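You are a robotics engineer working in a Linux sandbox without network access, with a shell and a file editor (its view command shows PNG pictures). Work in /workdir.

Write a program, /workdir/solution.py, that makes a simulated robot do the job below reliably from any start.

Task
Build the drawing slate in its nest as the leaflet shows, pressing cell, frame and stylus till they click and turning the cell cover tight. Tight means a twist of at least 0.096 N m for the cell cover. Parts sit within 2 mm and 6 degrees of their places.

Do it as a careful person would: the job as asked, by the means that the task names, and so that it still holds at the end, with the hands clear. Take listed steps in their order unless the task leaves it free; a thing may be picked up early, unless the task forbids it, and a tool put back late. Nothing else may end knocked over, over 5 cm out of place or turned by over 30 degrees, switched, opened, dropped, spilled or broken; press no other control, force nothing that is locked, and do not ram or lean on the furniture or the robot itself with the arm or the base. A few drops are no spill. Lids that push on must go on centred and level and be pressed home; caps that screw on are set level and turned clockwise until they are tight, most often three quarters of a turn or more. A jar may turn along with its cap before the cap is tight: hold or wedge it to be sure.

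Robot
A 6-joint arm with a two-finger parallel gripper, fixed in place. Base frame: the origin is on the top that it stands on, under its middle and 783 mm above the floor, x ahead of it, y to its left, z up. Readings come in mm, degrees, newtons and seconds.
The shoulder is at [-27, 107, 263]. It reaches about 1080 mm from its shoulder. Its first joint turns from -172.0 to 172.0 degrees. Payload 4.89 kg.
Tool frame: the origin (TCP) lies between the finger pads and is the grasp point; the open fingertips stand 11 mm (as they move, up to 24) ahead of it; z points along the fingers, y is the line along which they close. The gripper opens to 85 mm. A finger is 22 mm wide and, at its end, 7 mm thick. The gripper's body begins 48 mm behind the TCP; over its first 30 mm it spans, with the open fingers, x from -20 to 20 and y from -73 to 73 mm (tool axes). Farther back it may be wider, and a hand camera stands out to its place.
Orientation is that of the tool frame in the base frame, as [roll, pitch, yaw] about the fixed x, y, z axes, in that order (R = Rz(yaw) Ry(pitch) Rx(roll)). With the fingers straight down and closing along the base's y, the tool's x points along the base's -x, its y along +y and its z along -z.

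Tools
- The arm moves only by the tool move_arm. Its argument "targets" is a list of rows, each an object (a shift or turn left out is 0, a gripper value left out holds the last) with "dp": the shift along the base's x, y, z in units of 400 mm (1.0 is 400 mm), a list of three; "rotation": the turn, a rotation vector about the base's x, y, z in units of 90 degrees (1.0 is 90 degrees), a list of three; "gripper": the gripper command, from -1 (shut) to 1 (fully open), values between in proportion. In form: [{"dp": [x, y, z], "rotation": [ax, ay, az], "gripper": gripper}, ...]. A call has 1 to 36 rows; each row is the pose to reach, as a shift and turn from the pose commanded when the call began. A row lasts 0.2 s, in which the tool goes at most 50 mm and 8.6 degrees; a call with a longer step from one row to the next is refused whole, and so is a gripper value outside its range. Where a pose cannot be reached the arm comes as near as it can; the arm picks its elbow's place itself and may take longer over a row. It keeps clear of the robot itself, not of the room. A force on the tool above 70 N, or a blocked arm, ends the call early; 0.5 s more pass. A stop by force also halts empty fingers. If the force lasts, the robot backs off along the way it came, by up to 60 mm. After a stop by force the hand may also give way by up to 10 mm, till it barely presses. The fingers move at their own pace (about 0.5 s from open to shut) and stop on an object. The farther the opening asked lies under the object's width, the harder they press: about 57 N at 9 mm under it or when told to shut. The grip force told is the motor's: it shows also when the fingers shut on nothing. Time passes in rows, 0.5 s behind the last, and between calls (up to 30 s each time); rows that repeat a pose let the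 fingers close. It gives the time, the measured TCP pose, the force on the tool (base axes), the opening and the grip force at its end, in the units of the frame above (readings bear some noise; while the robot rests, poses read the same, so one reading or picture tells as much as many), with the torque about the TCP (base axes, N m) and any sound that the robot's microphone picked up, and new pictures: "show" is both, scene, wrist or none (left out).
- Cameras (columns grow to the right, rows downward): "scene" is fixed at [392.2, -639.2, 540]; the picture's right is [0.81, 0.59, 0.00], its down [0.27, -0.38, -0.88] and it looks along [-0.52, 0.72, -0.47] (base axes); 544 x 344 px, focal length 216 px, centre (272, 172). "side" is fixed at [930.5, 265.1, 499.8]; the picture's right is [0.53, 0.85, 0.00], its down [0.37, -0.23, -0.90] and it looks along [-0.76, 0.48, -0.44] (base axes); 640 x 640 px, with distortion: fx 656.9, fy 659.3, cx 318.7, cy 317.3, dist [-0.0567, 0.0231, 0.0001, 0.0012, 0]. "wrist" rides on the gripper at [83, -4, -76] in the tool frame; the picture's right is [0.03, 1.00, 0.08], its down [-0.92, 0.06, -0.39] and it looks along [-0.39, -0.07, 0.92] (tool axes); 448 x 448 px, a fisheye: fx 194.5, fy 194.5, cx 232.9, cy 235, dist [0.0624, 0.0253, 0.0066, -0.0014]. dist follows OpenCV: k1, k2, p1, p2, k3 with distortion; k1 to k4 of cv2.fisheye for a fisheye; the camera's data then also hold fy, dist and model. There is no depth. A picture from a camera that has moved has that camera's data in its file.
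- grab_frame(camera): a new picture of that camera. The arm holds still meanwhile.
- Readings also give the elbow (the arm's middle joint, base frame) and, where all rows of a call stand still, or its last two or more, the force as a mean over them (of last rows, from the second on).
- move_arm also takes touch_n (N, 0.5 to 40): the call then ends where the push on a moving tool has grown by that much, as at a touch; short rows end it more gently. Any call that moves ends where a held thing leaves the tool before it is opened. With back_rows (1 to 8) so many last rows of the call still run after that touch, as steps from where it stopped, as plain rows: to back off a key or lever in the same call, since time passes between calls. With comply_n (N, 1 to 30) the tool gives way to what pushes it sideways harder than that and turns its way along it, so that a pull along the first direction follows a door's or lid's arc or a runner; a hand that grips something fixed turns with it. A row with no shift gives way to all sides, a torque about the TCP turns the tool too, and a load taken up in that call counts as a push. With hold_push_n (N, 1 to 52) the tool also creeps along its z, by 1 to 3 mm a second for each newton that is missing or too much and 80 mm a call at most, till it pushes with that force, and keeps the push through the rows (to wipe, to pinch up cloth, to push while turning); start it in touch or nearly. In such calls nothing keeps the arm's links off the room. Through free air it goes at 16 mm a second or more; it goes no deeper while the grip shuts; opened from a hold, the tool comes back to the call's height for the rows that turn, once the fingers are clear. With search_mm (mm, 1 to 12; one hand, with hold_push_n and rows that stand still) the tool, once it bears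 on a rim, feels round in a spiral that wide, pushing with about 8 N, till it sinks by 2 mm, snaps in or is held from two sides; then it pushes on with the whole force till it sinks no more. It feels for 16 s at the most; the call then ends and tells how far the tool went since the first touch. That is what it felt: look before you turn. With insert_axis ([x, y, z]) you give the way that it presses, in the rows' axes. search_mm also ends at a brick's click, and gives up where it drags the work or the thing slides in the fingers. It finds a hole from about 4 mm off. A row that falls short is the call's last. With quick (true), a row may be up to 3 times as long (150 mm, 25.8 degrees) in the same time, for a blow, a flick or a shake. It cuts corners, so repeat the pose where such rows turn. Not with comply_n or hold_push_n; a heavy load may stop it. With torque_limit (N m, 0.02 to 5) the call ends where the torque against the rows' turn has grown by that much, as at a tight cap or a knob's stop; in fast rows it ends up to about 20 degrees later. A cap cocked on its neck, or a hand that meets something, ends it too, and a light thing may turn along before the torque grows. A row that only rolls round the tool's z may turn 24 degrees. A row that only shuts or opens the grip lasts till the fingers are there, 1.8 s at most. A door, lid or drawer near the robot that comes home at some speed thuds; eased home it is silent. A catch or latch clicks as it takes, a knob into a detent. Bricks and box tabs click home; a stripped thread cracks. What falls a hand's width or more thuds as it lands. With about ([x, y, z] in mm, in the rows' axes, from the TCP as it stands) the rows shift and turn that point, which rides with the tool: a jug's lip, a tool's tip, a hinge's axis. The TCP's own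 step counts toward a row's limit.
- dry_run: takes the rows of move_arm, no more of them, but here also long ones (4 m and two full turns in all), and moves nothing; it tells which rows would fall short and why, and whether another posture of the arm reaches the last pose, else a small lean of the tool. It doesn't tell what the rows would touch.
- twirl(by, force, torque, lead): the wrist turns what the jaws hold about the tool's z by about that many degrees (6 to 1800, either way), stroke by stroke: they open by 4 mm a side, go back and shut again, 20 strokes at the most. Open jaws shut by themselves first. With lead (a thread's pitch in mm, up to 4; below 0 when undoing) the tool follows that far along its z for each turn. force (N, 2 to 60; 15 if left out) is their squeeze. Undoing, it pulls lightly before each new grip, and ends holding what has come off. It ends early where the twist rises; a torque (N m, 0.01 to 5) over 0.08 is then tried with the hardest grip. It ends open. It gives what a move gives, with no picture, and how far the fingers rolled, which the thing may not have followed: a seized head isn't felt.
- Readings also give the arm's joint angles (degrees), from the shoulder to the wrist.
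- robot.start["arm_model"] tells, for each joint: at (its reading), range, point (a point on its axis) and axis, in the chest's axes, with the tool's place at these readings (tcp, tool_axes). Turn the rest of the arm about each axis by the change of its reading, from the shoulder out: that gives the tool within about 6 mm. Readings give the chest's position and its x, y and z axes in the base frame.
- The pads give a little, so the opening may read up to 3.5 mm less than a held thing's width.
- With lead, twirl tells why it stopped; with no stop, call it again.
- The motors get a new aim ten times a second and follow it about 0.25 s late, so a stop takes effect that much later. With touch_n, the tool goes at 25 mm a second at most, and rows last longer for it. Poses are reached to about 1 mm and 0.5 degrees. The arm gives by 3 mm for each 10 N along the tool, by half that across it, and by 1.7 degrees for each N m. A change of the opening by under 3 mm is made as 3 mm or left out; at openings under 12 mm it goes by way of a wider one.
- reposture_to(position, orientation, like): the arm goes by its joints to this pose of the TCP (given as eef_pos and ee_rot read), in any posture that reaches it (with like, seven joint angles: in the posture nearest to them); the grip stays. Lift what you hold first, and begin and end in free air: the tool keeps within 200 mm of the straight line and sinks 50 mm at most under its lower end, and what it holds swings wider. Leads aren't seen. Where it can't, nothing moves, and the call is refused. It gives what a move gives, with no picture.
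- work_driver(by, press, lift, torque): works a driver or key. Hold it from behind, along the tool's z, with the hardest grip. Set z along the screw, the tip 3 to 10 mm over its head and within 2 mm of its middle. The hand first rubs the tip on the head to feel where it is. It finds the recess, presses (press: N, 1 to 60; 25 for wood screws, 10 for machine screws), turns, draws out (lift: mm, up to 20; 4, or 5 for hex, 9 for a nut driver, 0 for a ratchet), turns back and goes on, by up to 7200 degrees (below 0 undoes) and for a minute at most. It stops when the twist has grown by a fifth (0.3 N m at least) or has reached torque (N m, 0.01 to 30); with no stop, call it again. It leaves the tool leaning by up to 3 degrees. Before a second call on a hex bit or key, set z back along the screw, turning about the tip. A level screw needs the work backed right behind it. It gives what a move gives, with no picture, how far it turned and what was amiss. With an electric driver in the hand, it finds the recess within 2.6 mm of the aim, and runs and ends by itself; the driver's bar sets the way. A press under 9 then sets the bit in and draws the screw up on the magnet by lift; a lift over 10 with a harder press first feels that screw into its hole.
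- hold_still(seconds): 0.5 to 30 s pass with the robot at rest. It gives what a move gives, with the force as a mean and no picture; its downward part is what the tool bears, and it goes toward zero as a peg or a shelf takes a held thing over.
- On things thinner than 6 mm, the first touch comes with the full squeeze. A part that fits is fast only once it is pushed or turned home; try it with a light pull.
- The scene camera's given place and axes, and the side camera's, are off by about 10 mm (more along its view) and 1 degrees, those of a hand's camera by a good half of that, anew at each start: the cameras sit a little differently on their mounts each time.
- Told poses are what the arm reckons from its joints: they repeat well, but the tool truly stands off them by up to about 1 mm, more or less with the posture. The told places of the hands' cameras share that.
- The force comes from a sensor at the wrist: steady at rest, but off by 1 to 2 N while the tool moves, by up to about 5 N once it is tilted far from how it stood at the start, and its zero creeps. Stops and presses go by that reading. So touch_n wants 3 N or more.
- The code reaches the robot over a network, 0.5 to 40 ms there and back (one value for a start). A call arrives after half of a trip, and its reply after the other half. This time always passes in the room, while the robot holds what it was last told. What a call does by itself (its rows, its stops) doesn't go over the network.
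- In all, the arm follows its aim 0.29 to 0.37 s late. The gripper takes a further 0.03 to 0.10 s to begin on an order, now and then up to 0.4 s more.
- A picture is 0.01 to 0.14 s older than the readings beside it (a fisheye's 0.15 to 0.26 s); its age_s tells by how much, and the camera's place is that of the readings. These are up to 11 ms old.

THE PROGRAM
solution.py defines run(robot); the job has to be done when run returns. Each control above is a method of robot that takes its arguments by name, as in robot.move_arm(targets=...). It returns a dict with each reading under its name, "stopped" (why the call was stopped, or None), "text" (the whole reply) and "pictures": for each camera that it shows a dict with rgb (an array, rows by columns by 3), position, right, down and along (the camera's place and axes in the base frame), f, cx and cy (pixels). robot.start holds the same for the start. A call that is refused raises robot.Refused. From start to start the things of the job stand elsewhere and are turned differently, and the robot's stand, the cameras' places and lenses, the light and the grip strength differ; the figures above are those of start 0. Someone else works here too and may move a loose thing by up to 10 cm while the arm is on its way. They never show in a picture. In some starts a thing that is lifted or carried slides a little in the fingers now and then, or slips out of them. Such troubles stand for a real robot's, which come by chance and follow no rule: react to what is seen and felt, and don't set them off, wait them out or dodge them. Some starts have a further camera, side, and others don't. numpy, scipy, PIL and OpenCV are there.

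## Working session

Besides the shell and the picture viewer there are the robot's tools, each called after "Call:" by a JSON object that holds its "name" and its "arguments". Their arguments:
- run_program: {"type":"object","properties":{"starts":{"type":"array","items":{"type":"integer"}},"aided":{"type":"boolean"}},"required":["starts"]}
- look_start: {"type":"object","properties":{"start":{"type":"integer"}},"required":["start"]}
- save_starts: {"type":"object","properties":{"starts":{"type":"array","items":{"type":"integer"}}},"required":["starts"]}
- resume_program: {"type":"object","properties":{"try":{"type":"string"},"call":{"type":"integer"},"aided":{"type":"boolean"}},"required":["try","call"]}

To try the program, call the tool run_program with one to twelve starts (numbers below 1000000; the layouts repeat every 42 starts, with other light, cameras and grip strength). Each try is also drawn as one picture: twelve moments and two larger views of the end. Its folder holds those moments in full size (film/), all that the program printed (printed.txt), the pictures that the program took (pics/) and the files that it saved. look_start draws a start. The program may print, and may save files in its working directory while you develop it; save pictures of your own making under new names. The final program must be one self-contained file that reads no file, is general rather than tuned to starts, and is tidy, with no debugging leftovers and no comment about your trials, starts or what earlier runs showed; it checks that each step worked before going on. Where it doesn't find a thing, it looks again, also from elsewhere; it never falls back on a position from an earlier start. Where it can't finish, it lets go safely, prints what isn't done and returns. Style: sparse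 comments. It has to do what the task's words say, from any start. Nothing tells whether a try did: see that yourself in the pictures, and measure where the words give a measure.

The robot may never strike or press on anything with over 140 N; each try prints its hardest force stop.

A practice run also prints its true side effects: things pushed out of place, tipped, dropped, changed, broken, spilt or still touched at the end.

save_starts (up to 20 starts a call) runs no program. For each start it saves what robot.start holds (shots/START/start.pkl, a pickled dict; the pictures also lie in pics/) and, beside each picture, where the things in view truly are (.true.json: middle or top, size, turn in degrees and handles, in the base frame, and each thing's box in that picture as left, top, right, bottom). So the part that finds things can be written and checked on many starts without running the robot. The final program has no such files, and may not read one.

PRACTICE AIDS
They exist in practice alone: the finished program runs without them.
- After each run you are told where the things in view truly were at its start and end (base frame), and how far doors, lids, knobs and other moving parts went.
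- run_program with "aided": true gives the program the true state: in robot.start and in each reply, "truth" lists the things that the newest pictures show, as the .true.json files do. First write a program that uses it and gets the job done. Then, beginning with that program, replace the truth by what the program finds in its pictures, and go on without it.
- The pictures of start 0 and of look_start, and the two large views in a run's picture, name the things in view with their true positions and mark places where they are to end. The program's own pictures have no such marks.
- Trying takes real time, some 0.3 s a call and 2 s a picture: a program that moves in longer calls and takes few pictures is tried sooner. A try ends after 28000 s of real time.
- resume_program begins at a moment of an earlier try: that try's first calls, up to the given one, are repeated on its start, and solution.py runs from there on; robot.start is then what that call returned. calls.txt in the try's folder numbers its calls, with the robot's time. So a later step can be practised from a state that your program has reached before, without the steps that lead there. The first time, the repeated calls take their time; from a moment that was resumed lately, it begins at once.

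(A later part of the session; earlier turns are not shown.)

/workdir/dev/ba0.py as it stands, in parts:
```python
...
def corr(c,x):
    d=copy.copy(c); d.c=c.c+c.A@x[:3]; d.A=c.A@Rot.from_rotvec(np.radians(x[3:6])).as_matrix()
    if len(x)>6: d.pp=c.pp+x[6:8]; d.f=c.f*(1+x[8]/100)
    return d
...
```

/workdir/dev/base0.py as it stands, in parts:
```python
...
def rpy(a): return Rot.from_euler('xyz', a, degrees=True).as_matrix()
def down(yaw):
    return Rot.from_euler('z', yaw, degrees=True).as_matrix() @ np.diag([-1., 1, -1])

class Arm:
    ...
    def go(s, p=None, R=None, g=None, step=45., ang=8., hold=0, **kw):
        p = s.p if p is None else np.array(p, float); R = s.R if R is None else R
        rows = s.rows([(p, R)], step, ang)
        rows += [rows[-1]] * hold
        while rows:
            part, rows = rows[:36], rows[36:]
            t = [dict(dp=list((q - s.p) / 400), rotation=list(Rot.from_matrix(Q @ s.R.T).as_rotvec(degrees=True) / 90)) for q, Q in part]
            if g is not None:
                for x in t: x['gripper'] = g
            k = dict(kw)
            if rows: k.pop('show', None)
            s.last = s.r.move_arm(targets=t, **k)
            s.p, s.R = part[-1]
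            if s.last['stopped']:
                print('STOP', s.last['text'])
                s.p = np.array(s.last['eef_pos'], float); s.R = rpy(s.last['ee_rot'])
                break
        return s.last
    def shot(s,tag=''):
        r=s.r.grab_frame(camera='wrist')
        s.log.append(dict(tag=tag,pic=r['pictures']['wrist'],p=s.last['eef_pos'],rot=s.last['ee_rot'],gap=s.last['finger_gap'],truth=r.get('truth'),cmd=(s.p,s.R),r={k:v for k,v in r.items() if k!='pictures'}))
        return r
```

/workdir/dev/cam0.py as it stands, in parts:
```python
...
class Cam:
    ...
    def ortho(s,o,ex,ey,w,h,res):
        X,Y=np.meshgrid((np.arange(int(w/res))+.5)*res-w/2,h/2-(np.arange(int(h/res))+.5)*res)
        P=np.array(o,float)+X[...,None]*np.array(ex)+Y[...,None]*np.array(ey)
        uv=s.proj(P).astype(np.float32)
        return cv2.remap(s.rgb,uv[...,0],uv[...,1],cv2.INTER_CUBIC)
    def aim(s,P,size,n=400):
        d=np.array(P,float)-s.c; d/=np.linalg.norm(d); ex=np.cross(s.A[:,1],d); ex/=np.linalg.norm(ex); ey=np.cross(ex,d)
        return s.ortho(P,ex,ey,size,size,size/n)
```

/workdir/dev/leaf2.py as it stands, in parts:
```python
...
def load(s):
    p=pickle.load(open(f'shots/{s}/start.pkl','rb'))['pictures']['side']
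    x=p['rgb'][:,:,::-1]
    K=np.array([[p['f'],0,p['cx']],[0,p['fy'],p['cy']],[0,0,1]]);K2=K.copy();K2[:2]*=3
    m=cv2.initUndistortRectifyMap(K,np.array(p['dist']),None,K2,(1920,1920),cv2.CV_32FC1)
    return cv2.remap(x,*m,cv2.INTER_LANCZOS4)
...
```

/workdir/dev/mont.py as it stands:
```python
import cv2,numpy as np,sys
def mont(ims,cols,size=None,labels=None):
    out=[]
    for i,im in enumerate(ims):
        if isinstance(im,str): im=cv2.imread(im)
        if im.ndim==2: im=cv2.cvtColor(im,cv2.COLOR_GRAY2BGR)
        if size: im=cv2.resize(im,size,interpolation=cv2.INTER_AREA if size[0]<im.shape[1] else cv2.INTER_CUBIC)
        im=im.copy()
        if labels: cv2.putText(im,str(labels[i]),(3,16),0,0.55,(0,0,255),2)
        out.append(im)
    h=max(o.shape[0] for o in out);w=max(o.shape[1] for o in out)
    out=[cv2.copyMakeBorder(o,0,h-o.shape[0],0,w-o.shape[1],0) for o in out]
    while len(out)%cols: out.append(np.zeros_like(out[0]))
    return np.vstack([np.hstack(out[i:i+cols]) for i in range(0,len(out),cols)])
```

View /workdir/v/m.png

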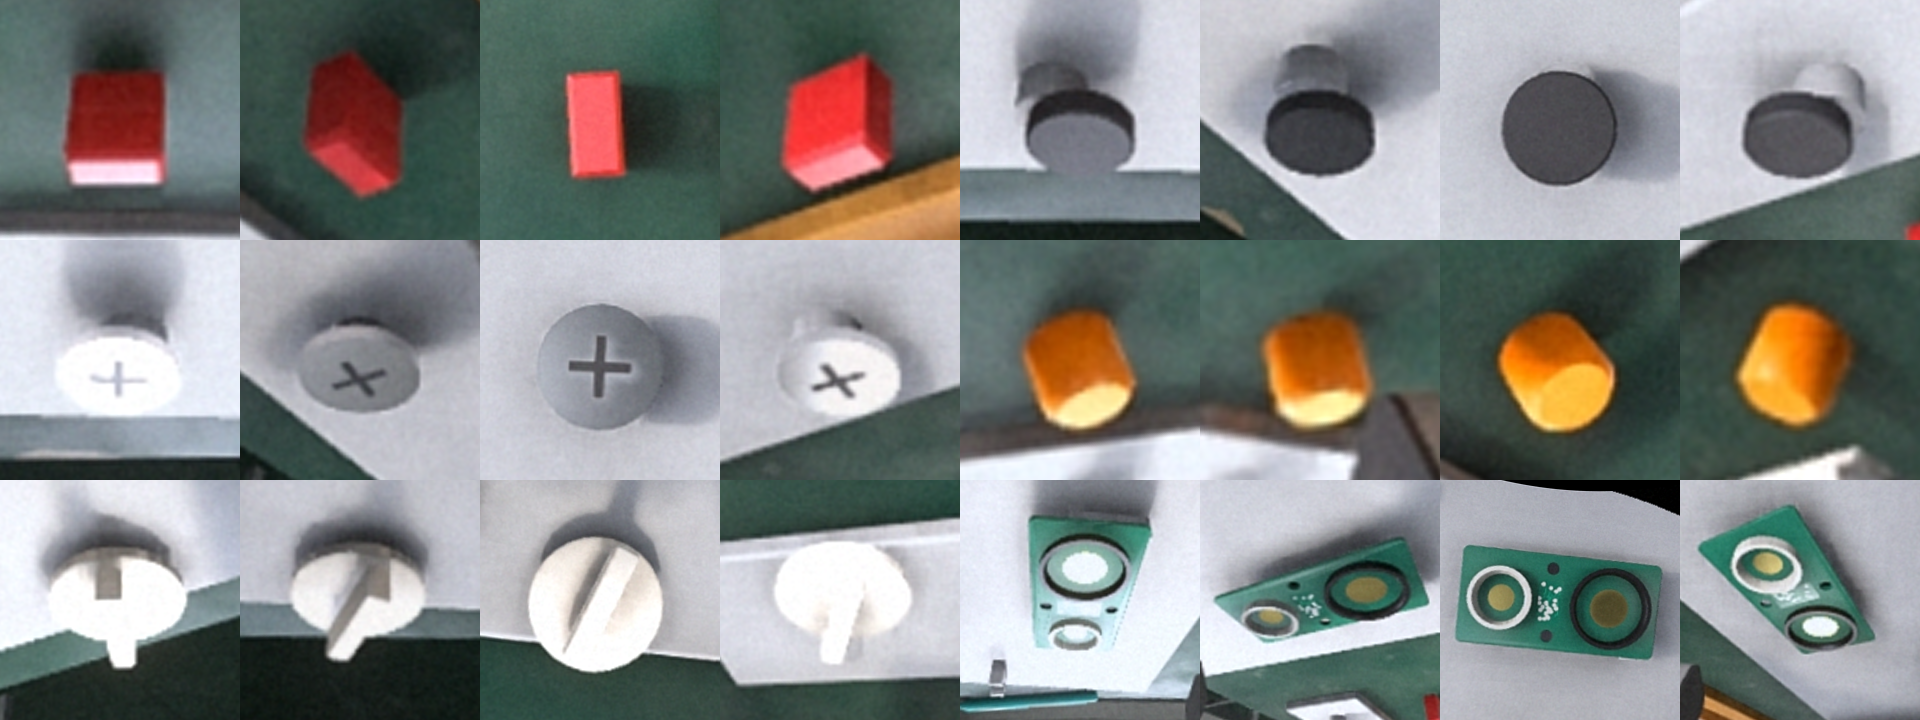

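View /workdir/v/m2.png

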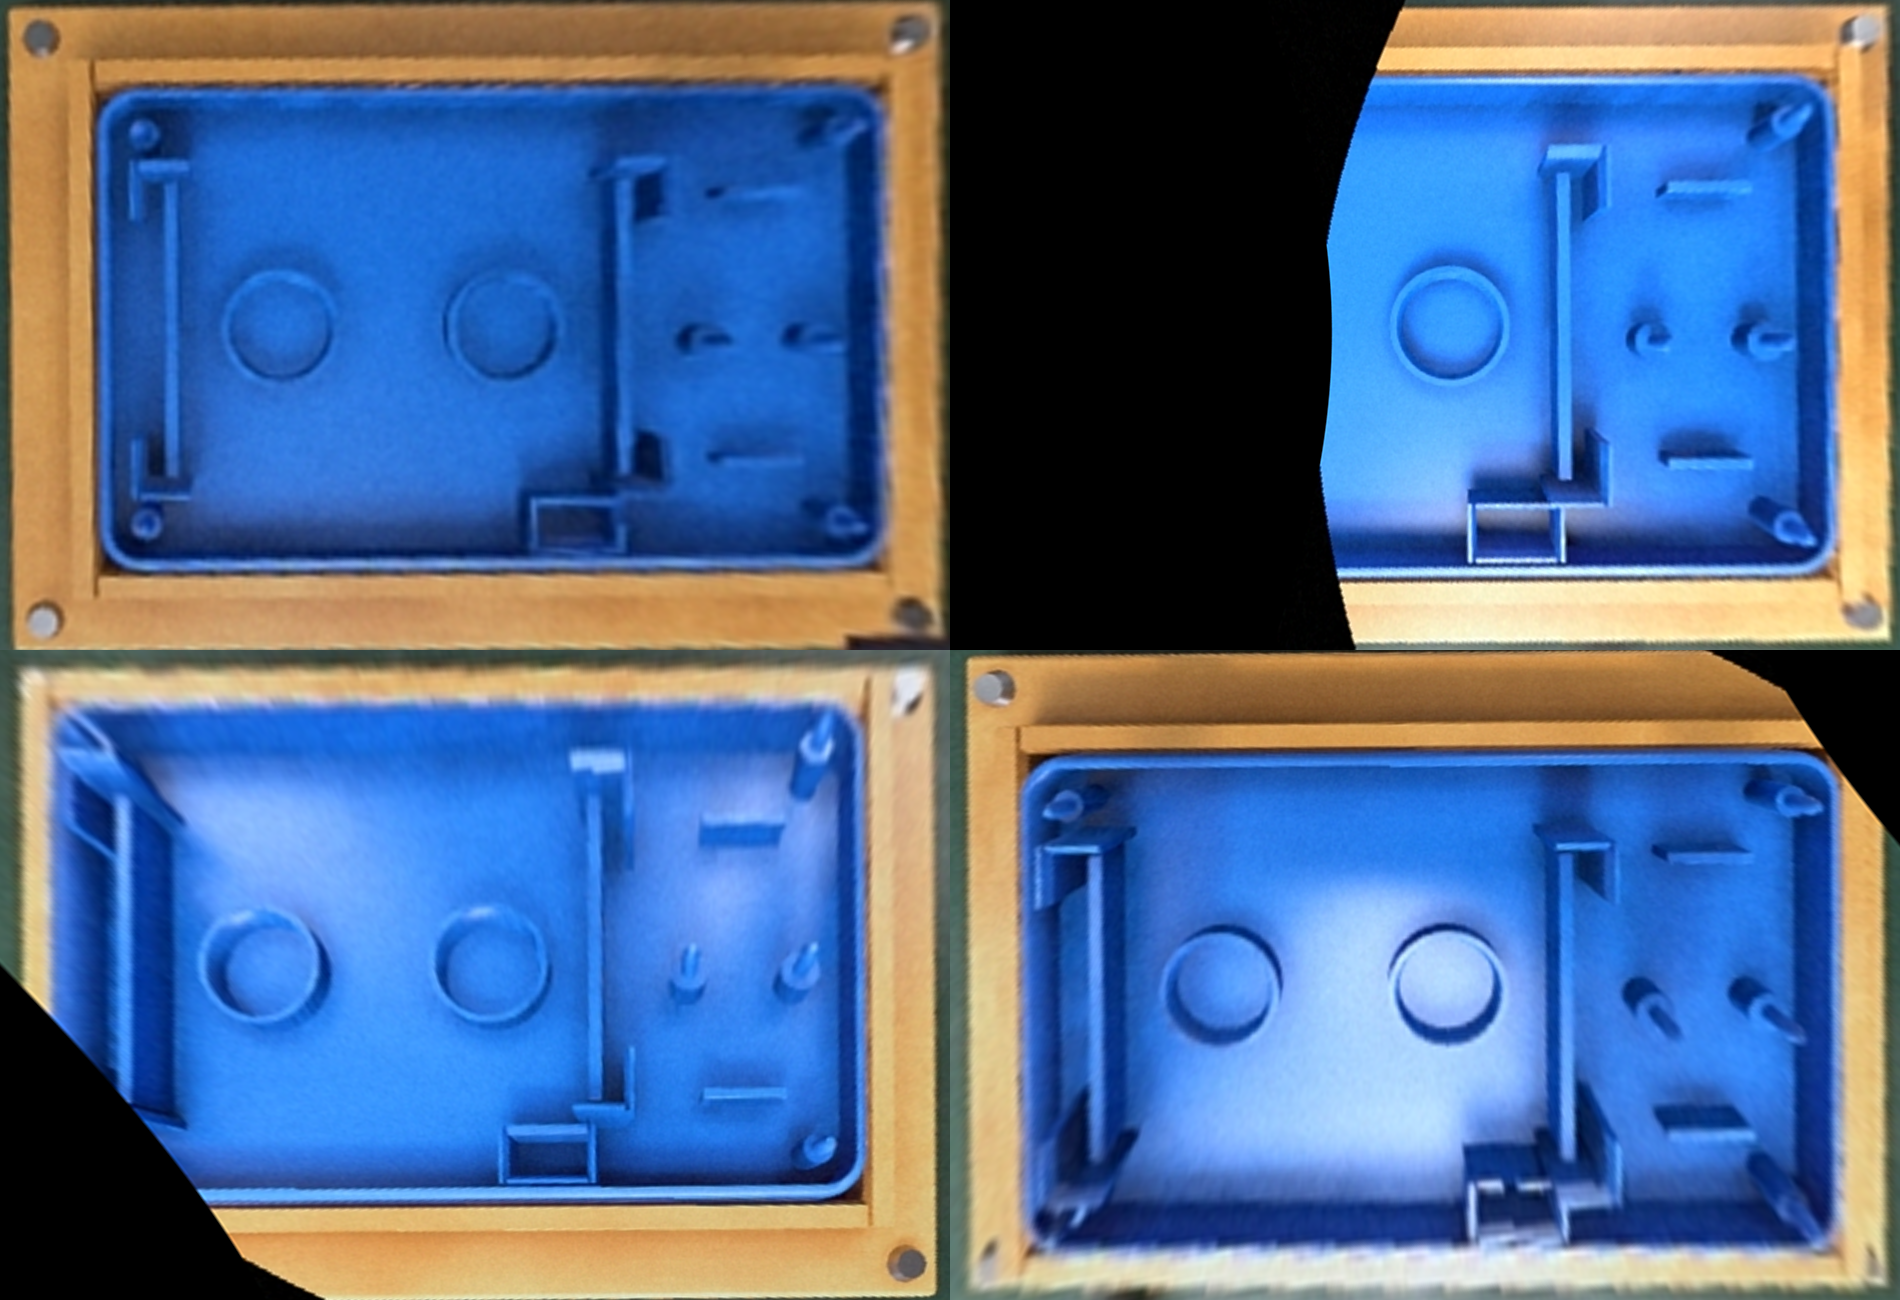

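```bash
cd /workdir
cat dev/base0.py > solution.py; cat >> solution.py <<'E'
def run(robot):
    a=Arm(robot); F=open('out.txt','w')
    def P(tag,r=None):
        r=r or a.last
        print(tag,r['time'],'e',np.round(np.array(r['eef_pos'])-a.p,2),Rot.from_matrix(rpy(r['ee_rot'])@a.R.T).as_rotvec(degrees=True).round(2),'z',r['eef_pos'][2],'F',r['ft_force'],'gap',r['finger_gap'],r['grasp_force'],r['stopped'],file=F)
    a.go([200,600,100],down(60)); P('go')
    for i in range(3):
        a.shot('s'); a.last=robot.hold_still(seconds=.5); P('hold')
    a.go([215,650,60],down(20),hold=2); P('go h2')
    for i in range(3):
        a.shot('s'); a.last=robot.hold_still(seconds=.5); P('hold')
    for i in range(4):
        a.go(a.p+[.2,0,0]); P('+.2')
    for i in range(4):
        a.go(a.p-[.2,0,0]); P('-.2')
    for i in range(3):
        a.go(a.p,down(20+.3*(i+1))); P('+.3deg')
    for i in range(3):
        a.go(a.p,down(20.9-.3*(i+1))); P('-.3deg')
    a.go([215,250,70],down(0))
    for gap in (85,70,60,45,30,20,14,7,0):
        a.go([215,250,30],down(0),g=gap/42.5-1,hold=1); P('gap%d'%gap)
        r=a.go([215,250,0],step=2,touch_n=3); P(' touch')
        if gap==85: print(r['text'],r.keys(),file=F)
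        a.last=robot.hold_still(seconds=.5); P(' hold')
        for i in range(2):
            a.go(a.p-[0,0,1],hold=2); P(' push')
    a.go([215,250,30],down(0))
    r=a.go([215,250,0],step=10,touch_n=3); P('fast touch')
    a.go([215,250,25],down(0))
    r=a.go([215,250,15],step=.5,touch_n=3); P('slow touch')
    r=a.go(hold=10,hold_push_n=30); P('push30'); print(r['text'],file=F)
    r=a.go(hold=2); P('after')
    r=a.go(hold=2); P('after')
    a.p=np.array(r['eef_pos'])
    a.go([215,250,60],down(0)); P('up')
    a.go([215,440,55],down(0))
    for gap in (0,7,14,20,30,60,85):
        a.go(g=gap/42.5-1,hold=2); P('gap%d'%gap); a.shot('gap')
    print(robot.dry_run(targets=[dict(dp=[0,1.5,0])]),file=F)
    F.close()
    pickle.dump(a.log,open('log.pkl','wb'))
E
sed -i "s/print('STOP', s.last\['text'\])/pass/" solution.py
```

```text
(no output)
```

Call:
{"name": "run_program", "arguments": {"starts": [0]}}

```text
start 0: the program ran to its end; ended at 113 s after 98 calls; force stops 6, the hardest at 127 N; side effects: none; picture: runs/007_start0/film.png
truly, at the start (base frame, mm): round magnet middle [321.0, 643.0, 13.0], turned -79.0 degrees; round magnet middle [302.0, 838.0, 13.0], turned -101.0 degrees; slate circuit board middle [272.0, 504.0, 13.0], turned 92.0 degrees; erase key middle [242.0, 746.0, 3.0], turned -138.0 degrees; lock slider middle [256.0, 639.0, 6.0], turned 97.0 degrees; screen panel middle [267.0, 394.0, 13.0], turned -97.0 degrees; coin cell middle [310.0, 737.0, 12.0], turned -89.0 degrees; slate frame middle [83.0, 487.0, 11.0], turned -97.0 degrees; cell cover middle [315.0, 877.0, 10.0], turned -15.0 degrees; stylus middle [394.0, 484.0, 1.0], turned 111.0 degrees; slate parts board middle [235.0, 437.0, 6.0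], turned 91.0 degrees
truly, at the end (base frame, mm): round magnet middle [321.0, 643.0, 13.0], turned -79.0 degrees; round magnet middle [302.0, 838.0, 13.0], turned -101.0 degrees; slate circuit board middle [272.0, 504.0, 13.0], turned 92.0 degrees; erase key middle [242.0, 746.0, 3.0], turned -138.0 degrees; lock slider middle [256.0, 639.0, 6.0], turned 97.0 degrees; screen panel middle [267.0, 394.0, 13.0], turned -97.0 degrees; coin cell middle [310.0, 737.0, 12.0], turned -89.0 degrees; slate frame middle [83.0, 487.0, 11.0], turned -97.0 degrees; cell cover middle [315.0, 877.0, 10.0], turned -15.0 degrees; stylus middle [394.0, 484.0, 1.0], turned 111.0 degrees; slate parts board middle [235.0, 437.0, 6.0], turned 91.0 degrees; slate back middle [155.0, 695.0, 12.0], turned 97.0 degrees; front shell middle [-94.0, 437.0, 7.0], turned 99.0 degrees; battery middle [-93.0, 482.0, 7.0], turned -79.0 degrees; toy handle number two middle [-104.0, 480.0, 3.0], turned -79.0 degrees; small parts board middle [309.0, 764.0, 4.0], turned 95.0 degrees
```

```bash
cd /workdir; cat runs/007_start0/out.txt
```

```text
go 2.3 e [-0.6  0.2 -0.5] [-0.12  0.19  0.2 ] z 99.5 F [0.0, 0.2, 0.0] gap 85.1 0.0 None
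hold 3.3 e [-0.1  0.  -0.2] [0.01 0.22 0.2 ] z 99.8 F [-0.3, 0.1, 0.0] gap 85.1 0.1 None
hold 4.3 e [-0.1  0.  -0.3] [0.01 0.22 0.2 ] z 99.7 F [0.1, 0.4, -0.1] gap 85.1 0.0 None
hold 5.4 e [-0.1  0.  -0.2] [0.01 0.22 0.2 ] z 99.8 F [-0.1, 0.1, 0.1] gap 85.1 0.1 None
go h2 7.6 e [-0.2 -0.7 -0.5] [-0.09 -0.03  0.  ] z 59.5 F [0.2, -0.1, 0.1] gap 85.1 0.1 None
hold 8.7 e [-0.2 -0.7 -0.4] [-0.09 -0.03  0.1 ] z 59.6 F [0.0, 0.1, -0.4] gap 85.1 0.1 None
hold 9.7 e [-0.2 -0.7 -0.5] [-0.09 -0.03  0.1 ] z 59.5 F [-0.5, 0.0, 0.5] gap 85.1 0.0 None
hold 10.7 e [-0.2 -0.7 -0.5] [-0.09 -0.03  0.1 ] z 59.5 F [0.1, 0.0, -0.1] gap 85.1 0.0 None
+.2 11.6 e [-0.4 -0.7 -0.4] [-0.09 -0.03  0.1 ] z 59.6 F [0.0, 0.0, 0.0] gap 85.1 0.0 None
+.2 12.4 e [ 0.4 -0.1 -0.6] [-0.09 -0.03  0.1 ] z 59.4 F [-0.3, 0.3, 0.2] gap 85.1 0.0 None
+.2 13.3 e [ 0.2 -0.1 -0.6] [-0.09 -0.03  0.1 ] z 59.4 F [-0.1, 0.3, 0.4] gap 85.1 0.2 None
+.2 14.2 e [ 0.  -0.1 -0.6] [-0.09 -0.03  0.1 ] z 59.4 F [-0.2, 0.3, 0.2] gap 85.1 0.0 None
-.2 15.1 e [ 0.2 -0.1 -0.6] [-0.09 -0.03  0.1 ] z 59.4 F [0.1, 0.1, 0.2] gap 85.1 0.1 None
-.2 15.9 e [ 0.4 -0.1 -0.6] [-0.09 -0.03  0.1 ] z 59.4 F [-0.1, 0.5, 0.1] gap 85.1 0.1 None
-.2 16.8 e [ 0.6 -0.1 -0.6] [-0.09 -0.03  0.1 ] z 59.4 F [0.0, 0.4, -0.2] gap 85.1 0.0 None
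-.2 17.6 e [ 0.8 -0.1 -0.6] [-0.09 -0.03  0.1 ] z 59.4 F [0.1, 0.2, 0.1] gap 85.1 0.1 None
+.3deg 18.5 e [ 0.8 -0.1 -0.6] [-0.09 -0.03 -0.2 ] z 59.4 F [0.0, 0.4, 0.2] gap 85.1 0.0 None
+.3deg 19.4 e [-0.2 -0.6 -0.4] [-0.09 -0.04 -0.  ] z 59.6 F [0.2, 0.2, 0.4] gap 85.1 0.1 None
+.3deg 20.3 e [-0.2 -0.6 -0.4] [-0.09 -0.04  0.2 ] z 59.6 F [0.4, 0.3, 0.5] gap 85.1 0.0 None
-.3deg 21.1 e [-0.2 -0.4  0.5] [-0.09 -0.04  0.  ] z 60.5 F [-0.1, -0.3, -0.1] gap 85.1 0.0 None
-.3deg 22.0 e [-0.2 -0.4  0.5] [-0.09 -0.03  0.3 ] z 60.5 F [0.1, 0.0, -0.2] gap 85.1 0.0 None
-.3deg 22.9 e [-0.2 -0.4  0.5] [-0.09 -0.03  0.1 ] z 60.5 F [0.2, 0.0, 0.0] gap 85.1 0.0 None
gap85 26.4 e [-0.6 -0.3 -0.1] [ 0.2 -0.1  0.2] z 29.9 F [-0.4, -0.1, 0.3] gap 85.1 0.1 None
 touch 29.6 e [0. 0. 0.] [0. 0. 0.] z 8.0 F [0.2, 0.5, 1.3] gap 85.1 0.1 stopped in row 13: the force on the tool changed by as much as was asked; the commanded pose now lies on the row's line, as far along as the tool got
time: 29.6
eef_pos: [215.0, 250.1, 8.0]
ee_rot: [179.9, 0.1, -179.8]
ft_force: [0.2, 0.5, 1.3]
moment: [-0.04, -0.02, 0.02]
finger_gap: 85.1
grasp_force: 0.1
joint angles: [31.1, 27.4, 0.0, 157.7, 185.3, 90.0, 30.9]
elbow: [223.9, 106.9, 640.0]
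joints allow a turn about the tool's z of: [140.0, -200.0]
chest position: [-0.0, -0.1, 263.0]
chest axes: [[1.0, 0.0, 0.0], [0.0, 1.0, 0.0], [0.0, 0.0, 1.0]]
stopped in row 13: the force on the tool changed by as much as was asked; the commanded pose now lies on the row's line, as far along as the tool got dict_keys(['stopped', 'text', 'time', 'eef_pos', 'ee_rot', 'ft_force', 'moment', 'finger_gap', 'grasp_force', 'joint angles', 'elbow', "joints allow a turn about the tool's z of", 'chest position', 'chest axes', 'stopped in row 13', 'pictures'])
 hold 30.6 e [ 0.  -0.1  0. ] [0.1 0.  0. ] z 8.0 F [0.2, 0.5, 0.9] gap 85.1 0.1 None
 push 31.9 e [ 0.  -0.1  0.8] [0. 0. 0.] z 7.8 F [-0.5, 0.5, 3.6] gap 85.1 1.0 None
 push 33.1 e [ 0.  -0.2  1.7] [0. 0. 0.] z 7.7 F [-0.6, 0.1, 7.4] gap 85.8 1.5 None
gap70 34.2 e [-0.5 -0.5 -0.1] [-0.   0.  -0.4] z 29.9 F [0.0, 0.4, -0.3] gap 70.4 0.0 None
 touch 36.9 e [0. 0. 0.] [0. 0. 0.] z 13.3 F [0.1, 0.2, 0.2] gap 70.4 0.0 stopped in row 11: the force on the tool changed by as much as was asked; the commanded pose now lies on the row's line, as far along as the tool got
 hold 37.9 e [-0.1  0.   0. ] [0. 0. 0.] z 13.3 F [-0.4, -0.7, 1.9] gap 70.7 0.3 None
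 push 39.2 e [0.  0.  0.9] [ 0.  -0.   0.1] z 13.2 F [-0.1, 0.3, 3.2] gap 70.7 0.1 None
 push 40.5 e [0.  0.1 1.8] [ 0.  -0.   0.1] z 13.1 F [-1.0, 0.2, 6.5] gap 70.7 1.5 None
gap60 41.5 e [ 0.3  0.3 -0.3] [-0.  -0.   0.1] z 29.7 F [-0.1, 0.1, -0.3] gap 60.8 0.0 None
 touch 43.9 e [0. 0. 0.] [0. 0. 0.] z 15.9 F [0.3, 0.4, 0.2] gap 60.8 0.0 stopped in row 10: the force on the tool changed by as much as was asked; the commanded pose now lies on the row's line, as far along as the tool got
 hold 45.0 e [ 0.   0.  -0.1] [0. 0. 0.] z 15.8 F [0.2, 0.0, 0.8] gap 60.8 0.0 None
 push 46.2 e [0.  0.  0.9] [0. 0. 0.] z 15.8 F [-0.1, -0.2, 3.2] gap 60.8 0.4 None
 push 47.5 e [0.  0.1 1.8] [0. 0. 0.] z 15.7 F [-0.6, -0.2, 6.6] gap 61.1 1.2 None
gap45 48.6 e [-0.1 -0.7 -0.3] [-0.  -0.   0.2] z 29.7 F [0.2, 0.3, -0.4] gap 45.1 0.1 None
 touch 50.6 e [0. 0. 0.] [0. 0. 0.] z 18.9 F [0.0, 0.1, 0.8] gap 45.1 0.1 stopped in row 8: the force on the tool changed by as much as was asked; the commanded pose now lies on the row's line, as far along as the tool got
 hold 51.6 e [0.1 0.1 0.1] [0. 0. 0.] z 19.0 F [0.0, 0.3, 0.1] gap 45.1 0.1 None
 push 53.8 e [0.3 0.4 1. ] [0. 0. 0.] z 18.9 F [0.5, 0.9, 5.9] gap 45.1 1.3 None
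 push 55.1 e [0.3 0.5 2. ] [0. 0. 0.] z 18.9 F [-0.7, 0.1, 11.9] gap 45.1 1.6 None
gap30 57.1 e [ 0.2  0.1 -0.4] [-0.  -0.1 -0.3] z 29.6 F [0.0, 0.2, -0.5] gap 30.4 0.1 None
 touch 59.0 e [0. 0. 0.] [0. 0. 0.] z 20.8 F [0.1, 0.4, 0.4] gap 30.4 0.1 stopped in row 7: the force on the tool changed by as much as was asked; the commanded pose now lies on the row's line, as far along as the tool got
 hold 60.0 e [ 0.1  0.1 -0.2] [0. 0. 0.] z 20.6 F [0.3, 0.6, 0.4] gap 30.4 0.1 None
 push 61.3 e [0.  0.  1.4] [-0.   0.   0.1] z 21.2 F [-0.3, 0.1, 1.6] gap 30.4 0.1 None
 push 62.4 e [0. 0. 0.] [0. 0. 0.] z 20.8 F [0.1, 0.1, -0.4] gap 28.5 0.1 stopped in row 3: the force on the tool passed its limit at 70 N (the readings are from after the stop); the commanded pose is now the measured one
gap20 63.5 e [ 0.   0.  -0.3] [-0.   0.  -0.2] z 29.7 F [0.8, 0.6, -0.5] gap 19.5 0.0 None
 touch 65.4 e [0. 0. 0.] [0. 0. 0.] z 21.5 F [0.8, 0.5, 0.2] gap 19.5 0.1 stopped in row 7: the force on the tool changed by as much as was asked; the commanded pose now lies on the row's line, as far along as the tool got
 hold 66.4 e [ 0.   0.  -0.2] [-0.  -0.1  0. ] z 21.3 F [0.2, 0.2, 0.0] gap 19.5 0.1 None
 push 67.7 e [0.1 0.2 0.8] [ 0.1 -0.1 -0. ] z 21.3 F [-9.0, -1.9, 34.4] gap 19.5 0.1 None
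 push 68.7 e [0. 0. 0.] [0. 0. 0.] z 21.4 F [0.1, -0.1, -0.7] gap 19.5 0.0 stopped in row 3: the force on the tool passed its limit at 70 N (the readings are from after the stop); the commanded pose is now the measured one
gap14 69.7 e [-0.4 -0.2  0.1] [ 0.   0.1 -0.2] z 30.1 F [0.0, 0.4, -0.3] gap 14.1 0.1 None
 touch 71.6 e [0. 0. 0.] [0. 0. 0.] z 21.7 F [1.8, 1.3, -0.5] gap 14.1 0.5 stopped in row 7: the force on the tool changed by as much as was asked; the commanded pose now lies on the row's line, as far along as the tool got
 hold 72.6 e [ 0.   0.  -0.2] [ 0.1 -0.1 -0. ] z 21.5 F [-1.0, -0.1, 4.4] gap 14.1 0.1 None
 push 75.0 e [0. 0. 0.] [0. 0. 0.] z 22.2 F [0.9, 0.6, 0.2] gap 14.1 0.2 stopped in row 3: the force on the tool passed its limit at 75 N (the readings are from after the stop); the commanded pose is now the measured one
 push 76.2 e [-0.5  0.   0.1] [ 0.   0.1 -0. ] z 21.3 F [-7.5, -3.3, 31.7] gap 14.1 1.0 None
gap7 78.2 e [-0.3  0.1  0.6] [-0.   0.  -0.1] z 30.6 F [0.0, 0.4, -0.1] gap 6.1 0.1 None
 touch 80.2 e [0. 0. 0.] [0. 0. 0.] z 21.6 F [2.2, 1.3, -1.7] gap 6.1 0.5 stopped in row 7: the force on the tool changed by as much as was asked; the commanded pose now lies on the row's line, as far along as the tool got
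 hold 81.2 e [0.2 0.3 0. ] [ 0.1 -0.1 -0. ] z 21.6 F [0.6, 0.6, 0.1] gap 6.1 0.0 None
 push 82.4 e [0.1 0.2 0.8] [ 0.1 -0.1 -0. ] z 21.4 F [2.3, 1.5, 0.2] gap 6.1 0.1 None
 push 83.4 e [0. 0. 0.] [0. 0. 0.] z 22.1 F [0.8, 0.7, 0.9] gap 6.1 0.2 stopped in row 3: the force on the tool passed its limit at 70 N (the readings are from after the stop); the commanded pose is now the measured one
gap0 84.5 e [-0.8 -0.1 -1.2] [-0.  -0.  -0.1] z 28.8 F [0.1, 0.2, -0.2] gap 0.0 43.5 None
 touch 86.3 e [0. 0. 0.] [0. 0. 0.] z 21.3 F [0.5, 0.4, 0.4] gap 0.0 42.7 stopped in row 7: the force on the tool changed by as much as was asked; the commanded pose now lies on the row's line, as far along as the tool got
 hold 87.3 e [-0.1  0.  -0.2] [0. 0. 0.] z 21.1 F [-0.8, -0.4, 3.5] gap 0.0 43.9 None
 push 88.6 e [-0.3 -0.2  1.4] [-0.1  0.1  0. ] z 21.7 F [-0.7, -0.5, 0.7] gap 0.0 43.0 None
 push 89.4 e [0. 0. 0.] [0. 0. 0.] z 21.3 F [0.3, 0.5, 0.2] gap 0.0 43.3 stopped in row 2: the force on the tool passed its limit at 70 N (the readings are from after the stop); the commanded pose is now the measured one
fast touch 91.6 e [0. 0. 0.] [0. 0. 0.] z 21.9 F [1.1, 1.0, 1.7] gap 0.0 43.0 stopped in row 2: the force on the tool passed its limit at 127 N (the readings are from after the stop); the commanded pose is now the measured one
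slow touch 94.8 e [0. 0. 0.] [0. 0. 0.] z 20.7 F [0.4, 0.3, -0.2] gap 0.0 42.7 stopped in row 9: the force on the tool changed by as much as was asked; the commanded pose now lies on the row's line, as far along as the tool got
push30 97.6 e [ 0.1  0.  -0.1] [0. 0. 0.] z 20.6 F [-6.1, -3.5, 34.2] gap 0.0 43.7 None
time: 97.6
eef_pos: [214.5, 249.9, 20.6]
ee_rot: [180.0, 0.0, 179.9]
ft_force: [-6.1, -3.5, 34.2]
mean force: [-4.19, -2.43, 28.29]
moment: [-0.13, 0.21, -0.01]
finger_gap: 0.0
grasp_force: 43.7
joint angles: [31.2, 22.8, 0.0, 157.6, 180.4, 90.0, 31.3]
elbow: [197.0, 91.0, 654.9]
joints allow a turn about the tool's z of: [140.0, -200.0]
chest position: [-0.1, -0.2, 263.0]
chest axes: [[1.0, 0.0, 0.0002], [0.0, 1.0, 0.0003], [-0.0002, -0.0003, 1.0]]
stops so far: 6, the hardest at 127 N
after 98.9 e [ 0.1  0.  -0.1] [0. 0. 0.] z 20.6 F [-5.5, -3.1, 31.5] gap 0.0 43.6 None
after 100.2 e [ 0.1  0.  -0.1] [0. 0. 0.] z 20.6 F [-6.5, -3.9, 34.3] gap 0.0 43.0 None
up 101.0 e [ 0.4 -0.2 -9.1] [ 0.  -0.  -0.1] z 50.9 F [0.2, 0.2, -1.1] gap 0.0 43.0 None
gap0 104.0 e [ 0.3  0.2 -8.4] [ 0.  -0.  -0.1] z 46.6 F [0.3, -0.3, -0.2] gap 0.0 43.1 None
gap7 105.5 e [ 0.3  0.2 -8.4] [ 0.  -0.  -0.1] z 46.6 F [-0.2, 0.0, -0.2] gap 8.0 0.1 None
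gap14 106.9 e [ 0.3  0.2 -8.4] [ 0.  -0.  -0.1] z 46.6 F [0.1, 0.0, 0.0] gap 14.1 0.1 None
gap20 108.4 e [ 0.3  0.2 -8.4] [ 0.  -0.  -0.1] z 46.6 F [-0.3, 0.1, 0.1] gap 19.8 0.1 None
gap30 109.9 e [ 0.3  0.2 -8.4] [ 0.  -0.  -0.1] z 46.6 F [-0.2, -0.1, -0.1] gap 30.1 0.1 None
gap60 111.4 e [ 0.3  0.2 -8.4] [ 0.  -0.  -0.1] z 46.6 F [0.0, 0.1, -0.1] gap 60.2 0.1 None
gap85 112.9 e [ 0.3  0.2 -8.4] [ 0.  -0.  -0.1] z 46.6 F [0.0, 0.2, 0.2] gap 84.8 0.0 None
{'stopped': None, 'text': 'would fall short: row 1 (row 1: joint 3 at its end (1 is at the shoulder); short by 126.0 mm and 0.0 degrees; no clear posture reaches the last pose from here)', 'would fall short': 'row 1 (row 1: joint 3 at its end (1 is at the shoulder); short by 126.0 mm and 0.0 degrees; no clear posture reaches the last pose from here)', 'pictures': {}}
```

```bash
cd /workdir
cat dev/base0.py > solution.py; cat >> solution.py <<'E'
def run(robot):
    a=Arm(robot); D=[]
    def P(tag):
        r=a.last
        D.append((tag,a.p.copy(),np.array(r['eef_pos']),Rot.from_matrix(rpy(r['ee_rot'])@a.R.T).as_rotvec(degrees=True),r['joint angles'],r['ft_force'],r.get('mean force'),r['stopped'],r['time']))
    a.go([200,600,100],down(60))
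    a.go([185,690,70],down(0),hold=2); P('go')
    for ax in range(3):
        for sg in (1,-1):
            for i in range(14):
                a.go(a.p+sg*.25*np.eye(3)[ax]); P('ramp%d'%ax)
    for k in range(4):
        a.go([185+k*.25,690,90]); P('up')
        a.go([185+k*.25,690,70]); P('down')
        a.go(hold=1); P('still')
        for i in range(3):
            a.go(a.p-[0,0,3],step=1,touch_n=3); P('slow')
    for k in range(6):
        a.go(hold=10); P('long')
    a.go([280,600,60],down(90),g=-1)
    for st in (2,1,.5,1,2):
        a.go([280,595,28]); a.go([280,595,15],step=st,touch_n=3); P('touch%g'%st)
    for f in (3,5,10,20,35,50):
        a.go(hold=4,hold_push_n=f); P('push%d'%f)
    a.go(a.p+[0,0,30]);P('up')
    pickle.dump(D,open('log.pkl','wb'))
E
sed -i "s/print('STOP', s.last\['text'\])/pass/" solution.py dev/base0.py
```

```text
(no output)
```

Call:
{"name": "run_program", "arguments": {"starts": [0], "aided": true}}

```text
start 0: the program ran to its end; ended at 152 s after 134 calls; force stops 0; side effects: none; picture: runs/008_start0/film.png
truly, at the start (base frame, mm): round magnet middle [321.0, 643.0, 13.0], turned -79.0 degrees; round magnet middle [302.0, 838.0, 13.0], turned -101.0 degrees; slate circuit board middle [272.0, 504.0, 13.0], turned 92.0 degrees; erase key middle [242.0, 746.0, 3.0], turned -138.0 degrees; lock slider middle [256.0, 639.0, 6.0], turned 97.0 degrees; screen panel middle [267.0, 394.0, 13.0], turned -97.0 degrees; coin cell middle [310.0, 737.0, 12.0], turned -89.0 degrees; slate frame middle [83.0, 487.0, 11.0], turned -97.0 degrees; cell cover middle [315.0, 877.0, 10.0], turned -15.0 degrees; stylus middle [394.0, 484.0, 1.0], turned 111.0 degrees; slate parts board middle [235.0,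 437.0, 6.0], turned 91.0 degrees
truly, at the end (base frame, mm): round magnet middle [321.0, 643.0, 13.0], turned -79.0 degrees; round magnet middle [302.0, 838.0, 13.0], turned -101.0 degrees; slate circuit board middle [272.0, 504.0, 13.0], turned 92.0 degrees; erase key middle [242.0, 746.0, 3.0], turned -138.0 degrees; lock slider middle [256.0, 639.0, 6.0], turned 97.0 degrees; screen panel middle [267.0, 394.0, 13.0], turned -97.0 degrees; coin cell middle [310.0, 737.0, 12.0], turned -89.0 degrees; slate frame middle [83.0, 487.0, 11.0], turned -97.0 degrees; cell cover middle [315.0, 877.0, 10.0], turned -15.0 degrees; stylus middle [394.0, 484.0, 1.0], turned 111.0 degrees; slate back middle [155.0, 695.0, 12.0], turned 97.0 degrees; slate parts board middle [235.0, 437.0, 6.0], turned 91.0 degrees; small parts board middle [309.0, 764.0, 4.0], turned 95.0 degrees; battery middle [-93.0, 482.0, 7.0], turned -79.0 degrees; toy handle number two middle [-104.0, 480.0, 3.0], turned -79.0 degrees; front shell middle [-94.0, 437.0, 7.0], turned 99.0 degrees
```

```bash
cd /workdir; python3 -c "
import pickle,numpy as np
D=pickle.load(open('runs/008_start0/log.pkl','rb'))
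f=lambda v:','.join('%.1f'%x for x in v)
o=np.array([185,690,70])
for ax in range(3):
    print(ax,' | '.join('%.2f: %s'%((d[1]-o)[ax],f(d[2]-o)) for d in D if d[0]=='ramp%d'%ax))
print(' | '.join('%s %s'%(d[0],f(d[2]-d[1])) for d in D if d[0] in('up','down','still','slow','long')))
for d in D[-12:]:print(d[0],f(d[2]),d[5],d[6],(d[7] or '')[:70],d[8])
"
```

```text
0 0.25: 0.2,-0.6,0.1 | 0.50: 0.2,-0.6,0.1 | 0.75: 0.7,-0.3,-0.1 | 1.00: 0.5,-0.4,-0.1 | 1.25: 0.5,-0.4,-0.1 | 1.50: 0.5,-0.4,-0.1 | 1.75: 0.5,-0.4,-0.1 | 2.00: 1.5,0.4,0.0 | 2.25: 1.9,-0.4,0.0 | 2.50: 1.9,-0.4,0.0 | 2.75: 1.9,-0.4,0.0 | 3.00: 1.9,-0.4,0.0 | 3.25: 2.8,0.0,-0.1 | 3.50: 2.5,-0.1,-0.1 | 3.25: 2.5,-0.1,-0.1 | 3.00: 2.5,-0.1,-0.1 | 2.75: 2.5,-0.1,-0.1 | 2.50: 2.5,-0.1,-0.1 | 2.25: 1.7,-0.6,-0.1 | 2.00: 1.7,-0.6,-0.1 | 1.75: 1.7,-0.6,-0.1 | 1.50: 1.0,0.2,-0.1 | 1.25: 1.1,0.2,-0.2 | 1.00: 1.1,0.2,-0.1 | 0.75: 0.2,-0.4,-0.3 | 0.50: 0.2,-0.4,-0.3 | 0.25: 0.2,-0.4,-0.3 | 0.00: 0.2,-0.4,-0.3
1 0.25: 0.1,-0.4,-0.3 | 0.50: -0.4,0.3,-0.2 | 0.75: -0.4,0.3,-0.2 | 1.00: -0.3,0.3,-0.2 | 1.25: -0.4,0.3,-0.2 | 1.50: 0.4,1.0,-0.2 | 1.75: 0.2,0.9,-0.2 | 2.00: 0.2,0.9,-0.2 | 2.25: -0.6,1.7,-0.3 | 2.50: -0.5,1.7,-0.3 | 2.75: -0.5,1.7,-0.3 | 3.00: 0.1,2.1,-0.1 | 3.25: 0.0,2.2,0.0 | 3.50: 0.0,2.2,0.0 | 3.25: 0.0,2.2,0.0 | 3.00: 0.0,2.2,0.0 | 2.75: 0.0,2.2,0.0 | 2.50: 0.0,2.2,0.0 | 2.25: 0.0,2.2,0.0 | 2.00: 0.0,2.2,0.0 | 1.75: -0.3,0.8,-0.1 | 1.50: -0.3,0.9,-0.1 | 1.25: -0.3,0.9,-0.1 | 1.00: -0.3,0.9,-0.1 | 0.75: -0.3,0.9,-0.1 | 0.50: -0.3,0.9,-0.1 | 0.25: 0.3,-0.1,-0.2 | 0.00: 0.3,-0.1,-0.2
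2 0.25: 0.3,-0.1,-0.2 | 0.50: 0.3,-0.2,-0.2 | 0.75: 0.4,0.1,0.6 | 1.00: 0.4,0.1,0.6 | 1.25: 0.4,0.1,0.6 | 1.50: 0.4,0.1,0.6 | 1.75: 0.4,0.1,0.6 | 2.00: 0.3,-0.1,1.8 | 2.25: 0.3,-0.1,1.8 | 2.50: 0.3,-0.1,1.8 | 2.75: 0.3,-0.1,1.8 | 3.00: 0.4,-0.2,2.6 | 3.25: 0.4,-0.2,2.7 | 3.50: 0.4,-0.2,2.7 | 3.25: 0.4,-0.2,2.7 | 3.00: 0.4,-0.2,2.7 | 2.75: 0.4,-0.2,2.7 | 2.50: 0.2,0.0,1.6 | 2.25: 0.2,0.0,1.6 | 2.00: 0.2,0.0,1.6 | 1.75: 0.2,0.0,1.6 | 1.50: 0.2,0.0,1.6 | 1.25: 0.4,-0.2,0.6 | 1.00: 0.4,-0.2,0.6 | 0.75: 0.4,-0.2,0.6 | 0.50: 0.4,-0.2,0.6 | 0.25: 0.4,-0.2,0.6 | 0.00: 0.2,-0.1,-0.2
up 0.2,-0.3,-0.4 | down 0.3,-0.1,0.3 | still 0.2,-0.1,0.3 | slow 0.2,0.0,-0.2 | slow 0.3,0.0,0.0 | slow 0.3,0.0,-0.1 | up -0.3,-0.5,-0.4 | down -0.2,-0.1,0.0 | still -0.2,-0.1,0.0 | slow -0.2,0.2,0.1 | slow -0.2,-0.1,0.2 | slow -0.2,-0.2,-0.3 | up -0.5,-0.3,-0.2 | down -0.5,-0.1,-0.2 | still -0.6,-0.2,-0.3 | slow -0.6,-0.1,0.0 | slow -0.6,-0.2,0.1 | slow -0.8,0.0,0.3 | up -0.2,0.1,0.1 | down -0.1,0.1,-0.4 | still -0.1,0.1,-0.1 | slow -0.1,0.0,0.1 | slow -0.2,0.2,-0.1 | slow -0.2,0.3,-0.5 | long -0.2,0.3,-0.4 | long -0.2,0.3,-0.4 | long -0.2,0.3,-0.4 | long -0.2,0.3,-0.4 | long -0.2,0.3,-0.4 | long -0.2,0.3,-0.4 | up -0.2,-0.7,-21.1
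touch2 279.7,595.1,21.3 [-0.1, -0.1, 0.3] None stopped in row 6: the force on the tool changed by as much as was aske 127.3
touch1 280.2,595.2,21.1 [0.1, 0.2, 0.6] None stopped in row 9: the force on the tool changed by as much as was aske 130.6
touch0.5 280.0,594.8,21.0 [-0.1, 0.2, 0.5] None stopped in row 16: the force on the tool changed by as much as was ask 135.1
touch1 280.1,595.0,21.2 [0.0, 0.2, 0.0] None stopped in row 10: the force on the tool changed by as much as was ask 138.4
touch2 280.0,595.3,21.2 [-0.1, -0.1, 0.6] None stopped in row 6: the force on the tool changed by as much as was aske 141.0
push3 280.0,595.3,21.2 [-0.3, -0.7, 2.5] [-0.46, -0.77, 2.84]  142.7
push5 280.0,595.3,21.1 [-0.8, -1.6, 5.2] [-0.74, -1.37, 4.75]  144.3
push10 280.0,595.4,21.1 [-1.4, -2.9, 9.7] [-1.57, -2.78, 9.26]  146.0
push20 280.0,595.4,21.1 [-3.3, -5.9, 19.6] [-3.1, -5.6, 18.18]  147.7
push35 280.0,595.4,21.1 [-5.6, -10.4, 34.5] [-5.56, -10.11, 32.95]  149.3
push50 280.0,595.4,21.1 [-8.1, -14.5, 48.7] [-7.86, -14.37, 47.18]  151.0
up 279.8,594.6,30.1 [-0.2, 0.0, -0.3] None  152.0
```

```bash
cd /workdir
cat > /tmp/a.py <<'E'
import sys;sys.path.insert(0,'dev')
from ba0 import *
import json,glob
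ims=[];lab=[]
for s in (3,27,6,0,23):
    d=pickle.load(open(f'shots/{s}/start.pkl','rb'));c=Cam(d['pictures']['side']);p=np.array(d['eef_pos'])
    ex=[1,0,0] if s in(3,27,6) else [0,1,0]
    im=c.ortho(p+[0,0,100],ex,[0,0,1],280,300,.75)[:,:,::-1].copy()
    im=np.clip((im/255.)**.6*255,0,255).astype(np.uint8)
    for v in range(-100,101,50):
        cv2.line(im,(int((v+140)/.75),0),(int((v+140)/.75),400),(0,0,255),1);cv2.line(im,(0,int((v+150)/.75)),(400,int((v+150)/.75)),(0,0,255),1)
    ims.append(im);lab.append(s)
cv2.imwrite('v/m.png',mont(ims,5,None,lab))
for s in (13,16,17,0):
    th={}
    for f in glob.glob(f'shots/{s}/pics/*.true.json'):
        for t in json.load(open(f))['things']: th[t['name']]=t.get('size')
    print(s,{k[-9:]:v for k,v in th.items() if k.split()[0] not in('toy','battery','front','foam')})
L=pickle.load(open('runs/006_start0/log.pkl','rb'));x=np.load('dev/x0.npy');C=[corr(Cam(l['pic']),x) for l in L]
ims=[C[i].aim(c,s,480)[:,:,::-1] for i,c,s in((52,[83,487,11],170),(53,[83,487,11],170),(55,[100,495,11],150),(45,[267,394,13],110))]
L=pickle.load(open('runs/007_start0/log.pkl','rb'))
ims+=[cv2.resize(l['pic']['rgb'][240:400,160:320,::-1],(480,480),interpolation=cv2.INTER_CUBIC) for l in (L[-7],L[-5],L[-3],L[-2])]
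cv2.imwrite('v/m2.png',mont(ims,4))
E
python3 /tmp/a.py
```

```text
13 {'nd magnet': [17.0, 17.0, 5.0], 'uit board': [28.0, 58.0, 4.0], 'erase key': [13.0, 13.0, 12.0], 'ck slider': [13.0, 7.0, 16.0], 'een panel': [90.0, 55.0, 4.0], 'coin cell': [19.0, 18.0, 3.0], 'ate frame': [141.0, 87.0, 12.0], 'ell cover': [27.0, 26.0, 13.0], 'stylus': [89.0, 8.0, 8.0], 'rts board': [217.0, 245.0, 17.0], 'late back': [141.0, 87.0, 12.0]}
16 {'nd magnet': [19.0, 18.0, 5.0], 'uit board': [32.0, 65.0, 5.0], 'erase key': [15.0, 14.0, 13.0], 'ck slider': [15.0, 7.0, 18.0], 'een panel': [101.0, 61.0, 4.0], 'coin cell': [21.0, 20.0, 3.0], 'ate frame': [158.0, 97.0, 14.0], 'ell cover': [30.0, 29.0, 14.0], 'stylus': [99.0, 8.0, 8.0], 'rts board': [319.0, 55.0, 13.0], 'late back': [158.0, 97.0, 14.0]}
17 {'nd magnet': [18.0, 17.0, 5.0], 'uit board': [30.0, 61.0, 5.0], 'erase key': [14.0, 13.0, 13.0], 'ck slider': [14.0, 7.0, 17.0], 'een panel': [95.0, 57.0, 4.0], 'coin cell': [20.0, 19.0, 3.0], 'ate frame': [148.0, 91.0, 13.0], 'ell cover': [28.0, 27.0, 13.0], 'stylus': [93.0, 8.0, 8.0], 'rts board': [312.0, 54.0, 14.0], 'late back': [148.0, 91.0, 13.0]}
0 {'nd magnet': [18.0, 18.0, 5.0], 'uit board': [30.0, 62.0, 5.0], 'erase key': [14.0, 14.0, 13.0], 'ck slider': [14.0, 7.0, 17.0], 'een panel': [97.0, 58.0, 4.0], 'coin cell': [20.0, 20.0, 3.0], 'ate frame': [151.0, 92.0, 13.0], 'ell cover': [29.0, 28.0, 14.0], 'stylus': [95.0, 8.0, 8.0], 'rts board': [231.0, 261.0, 18.0]}
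```

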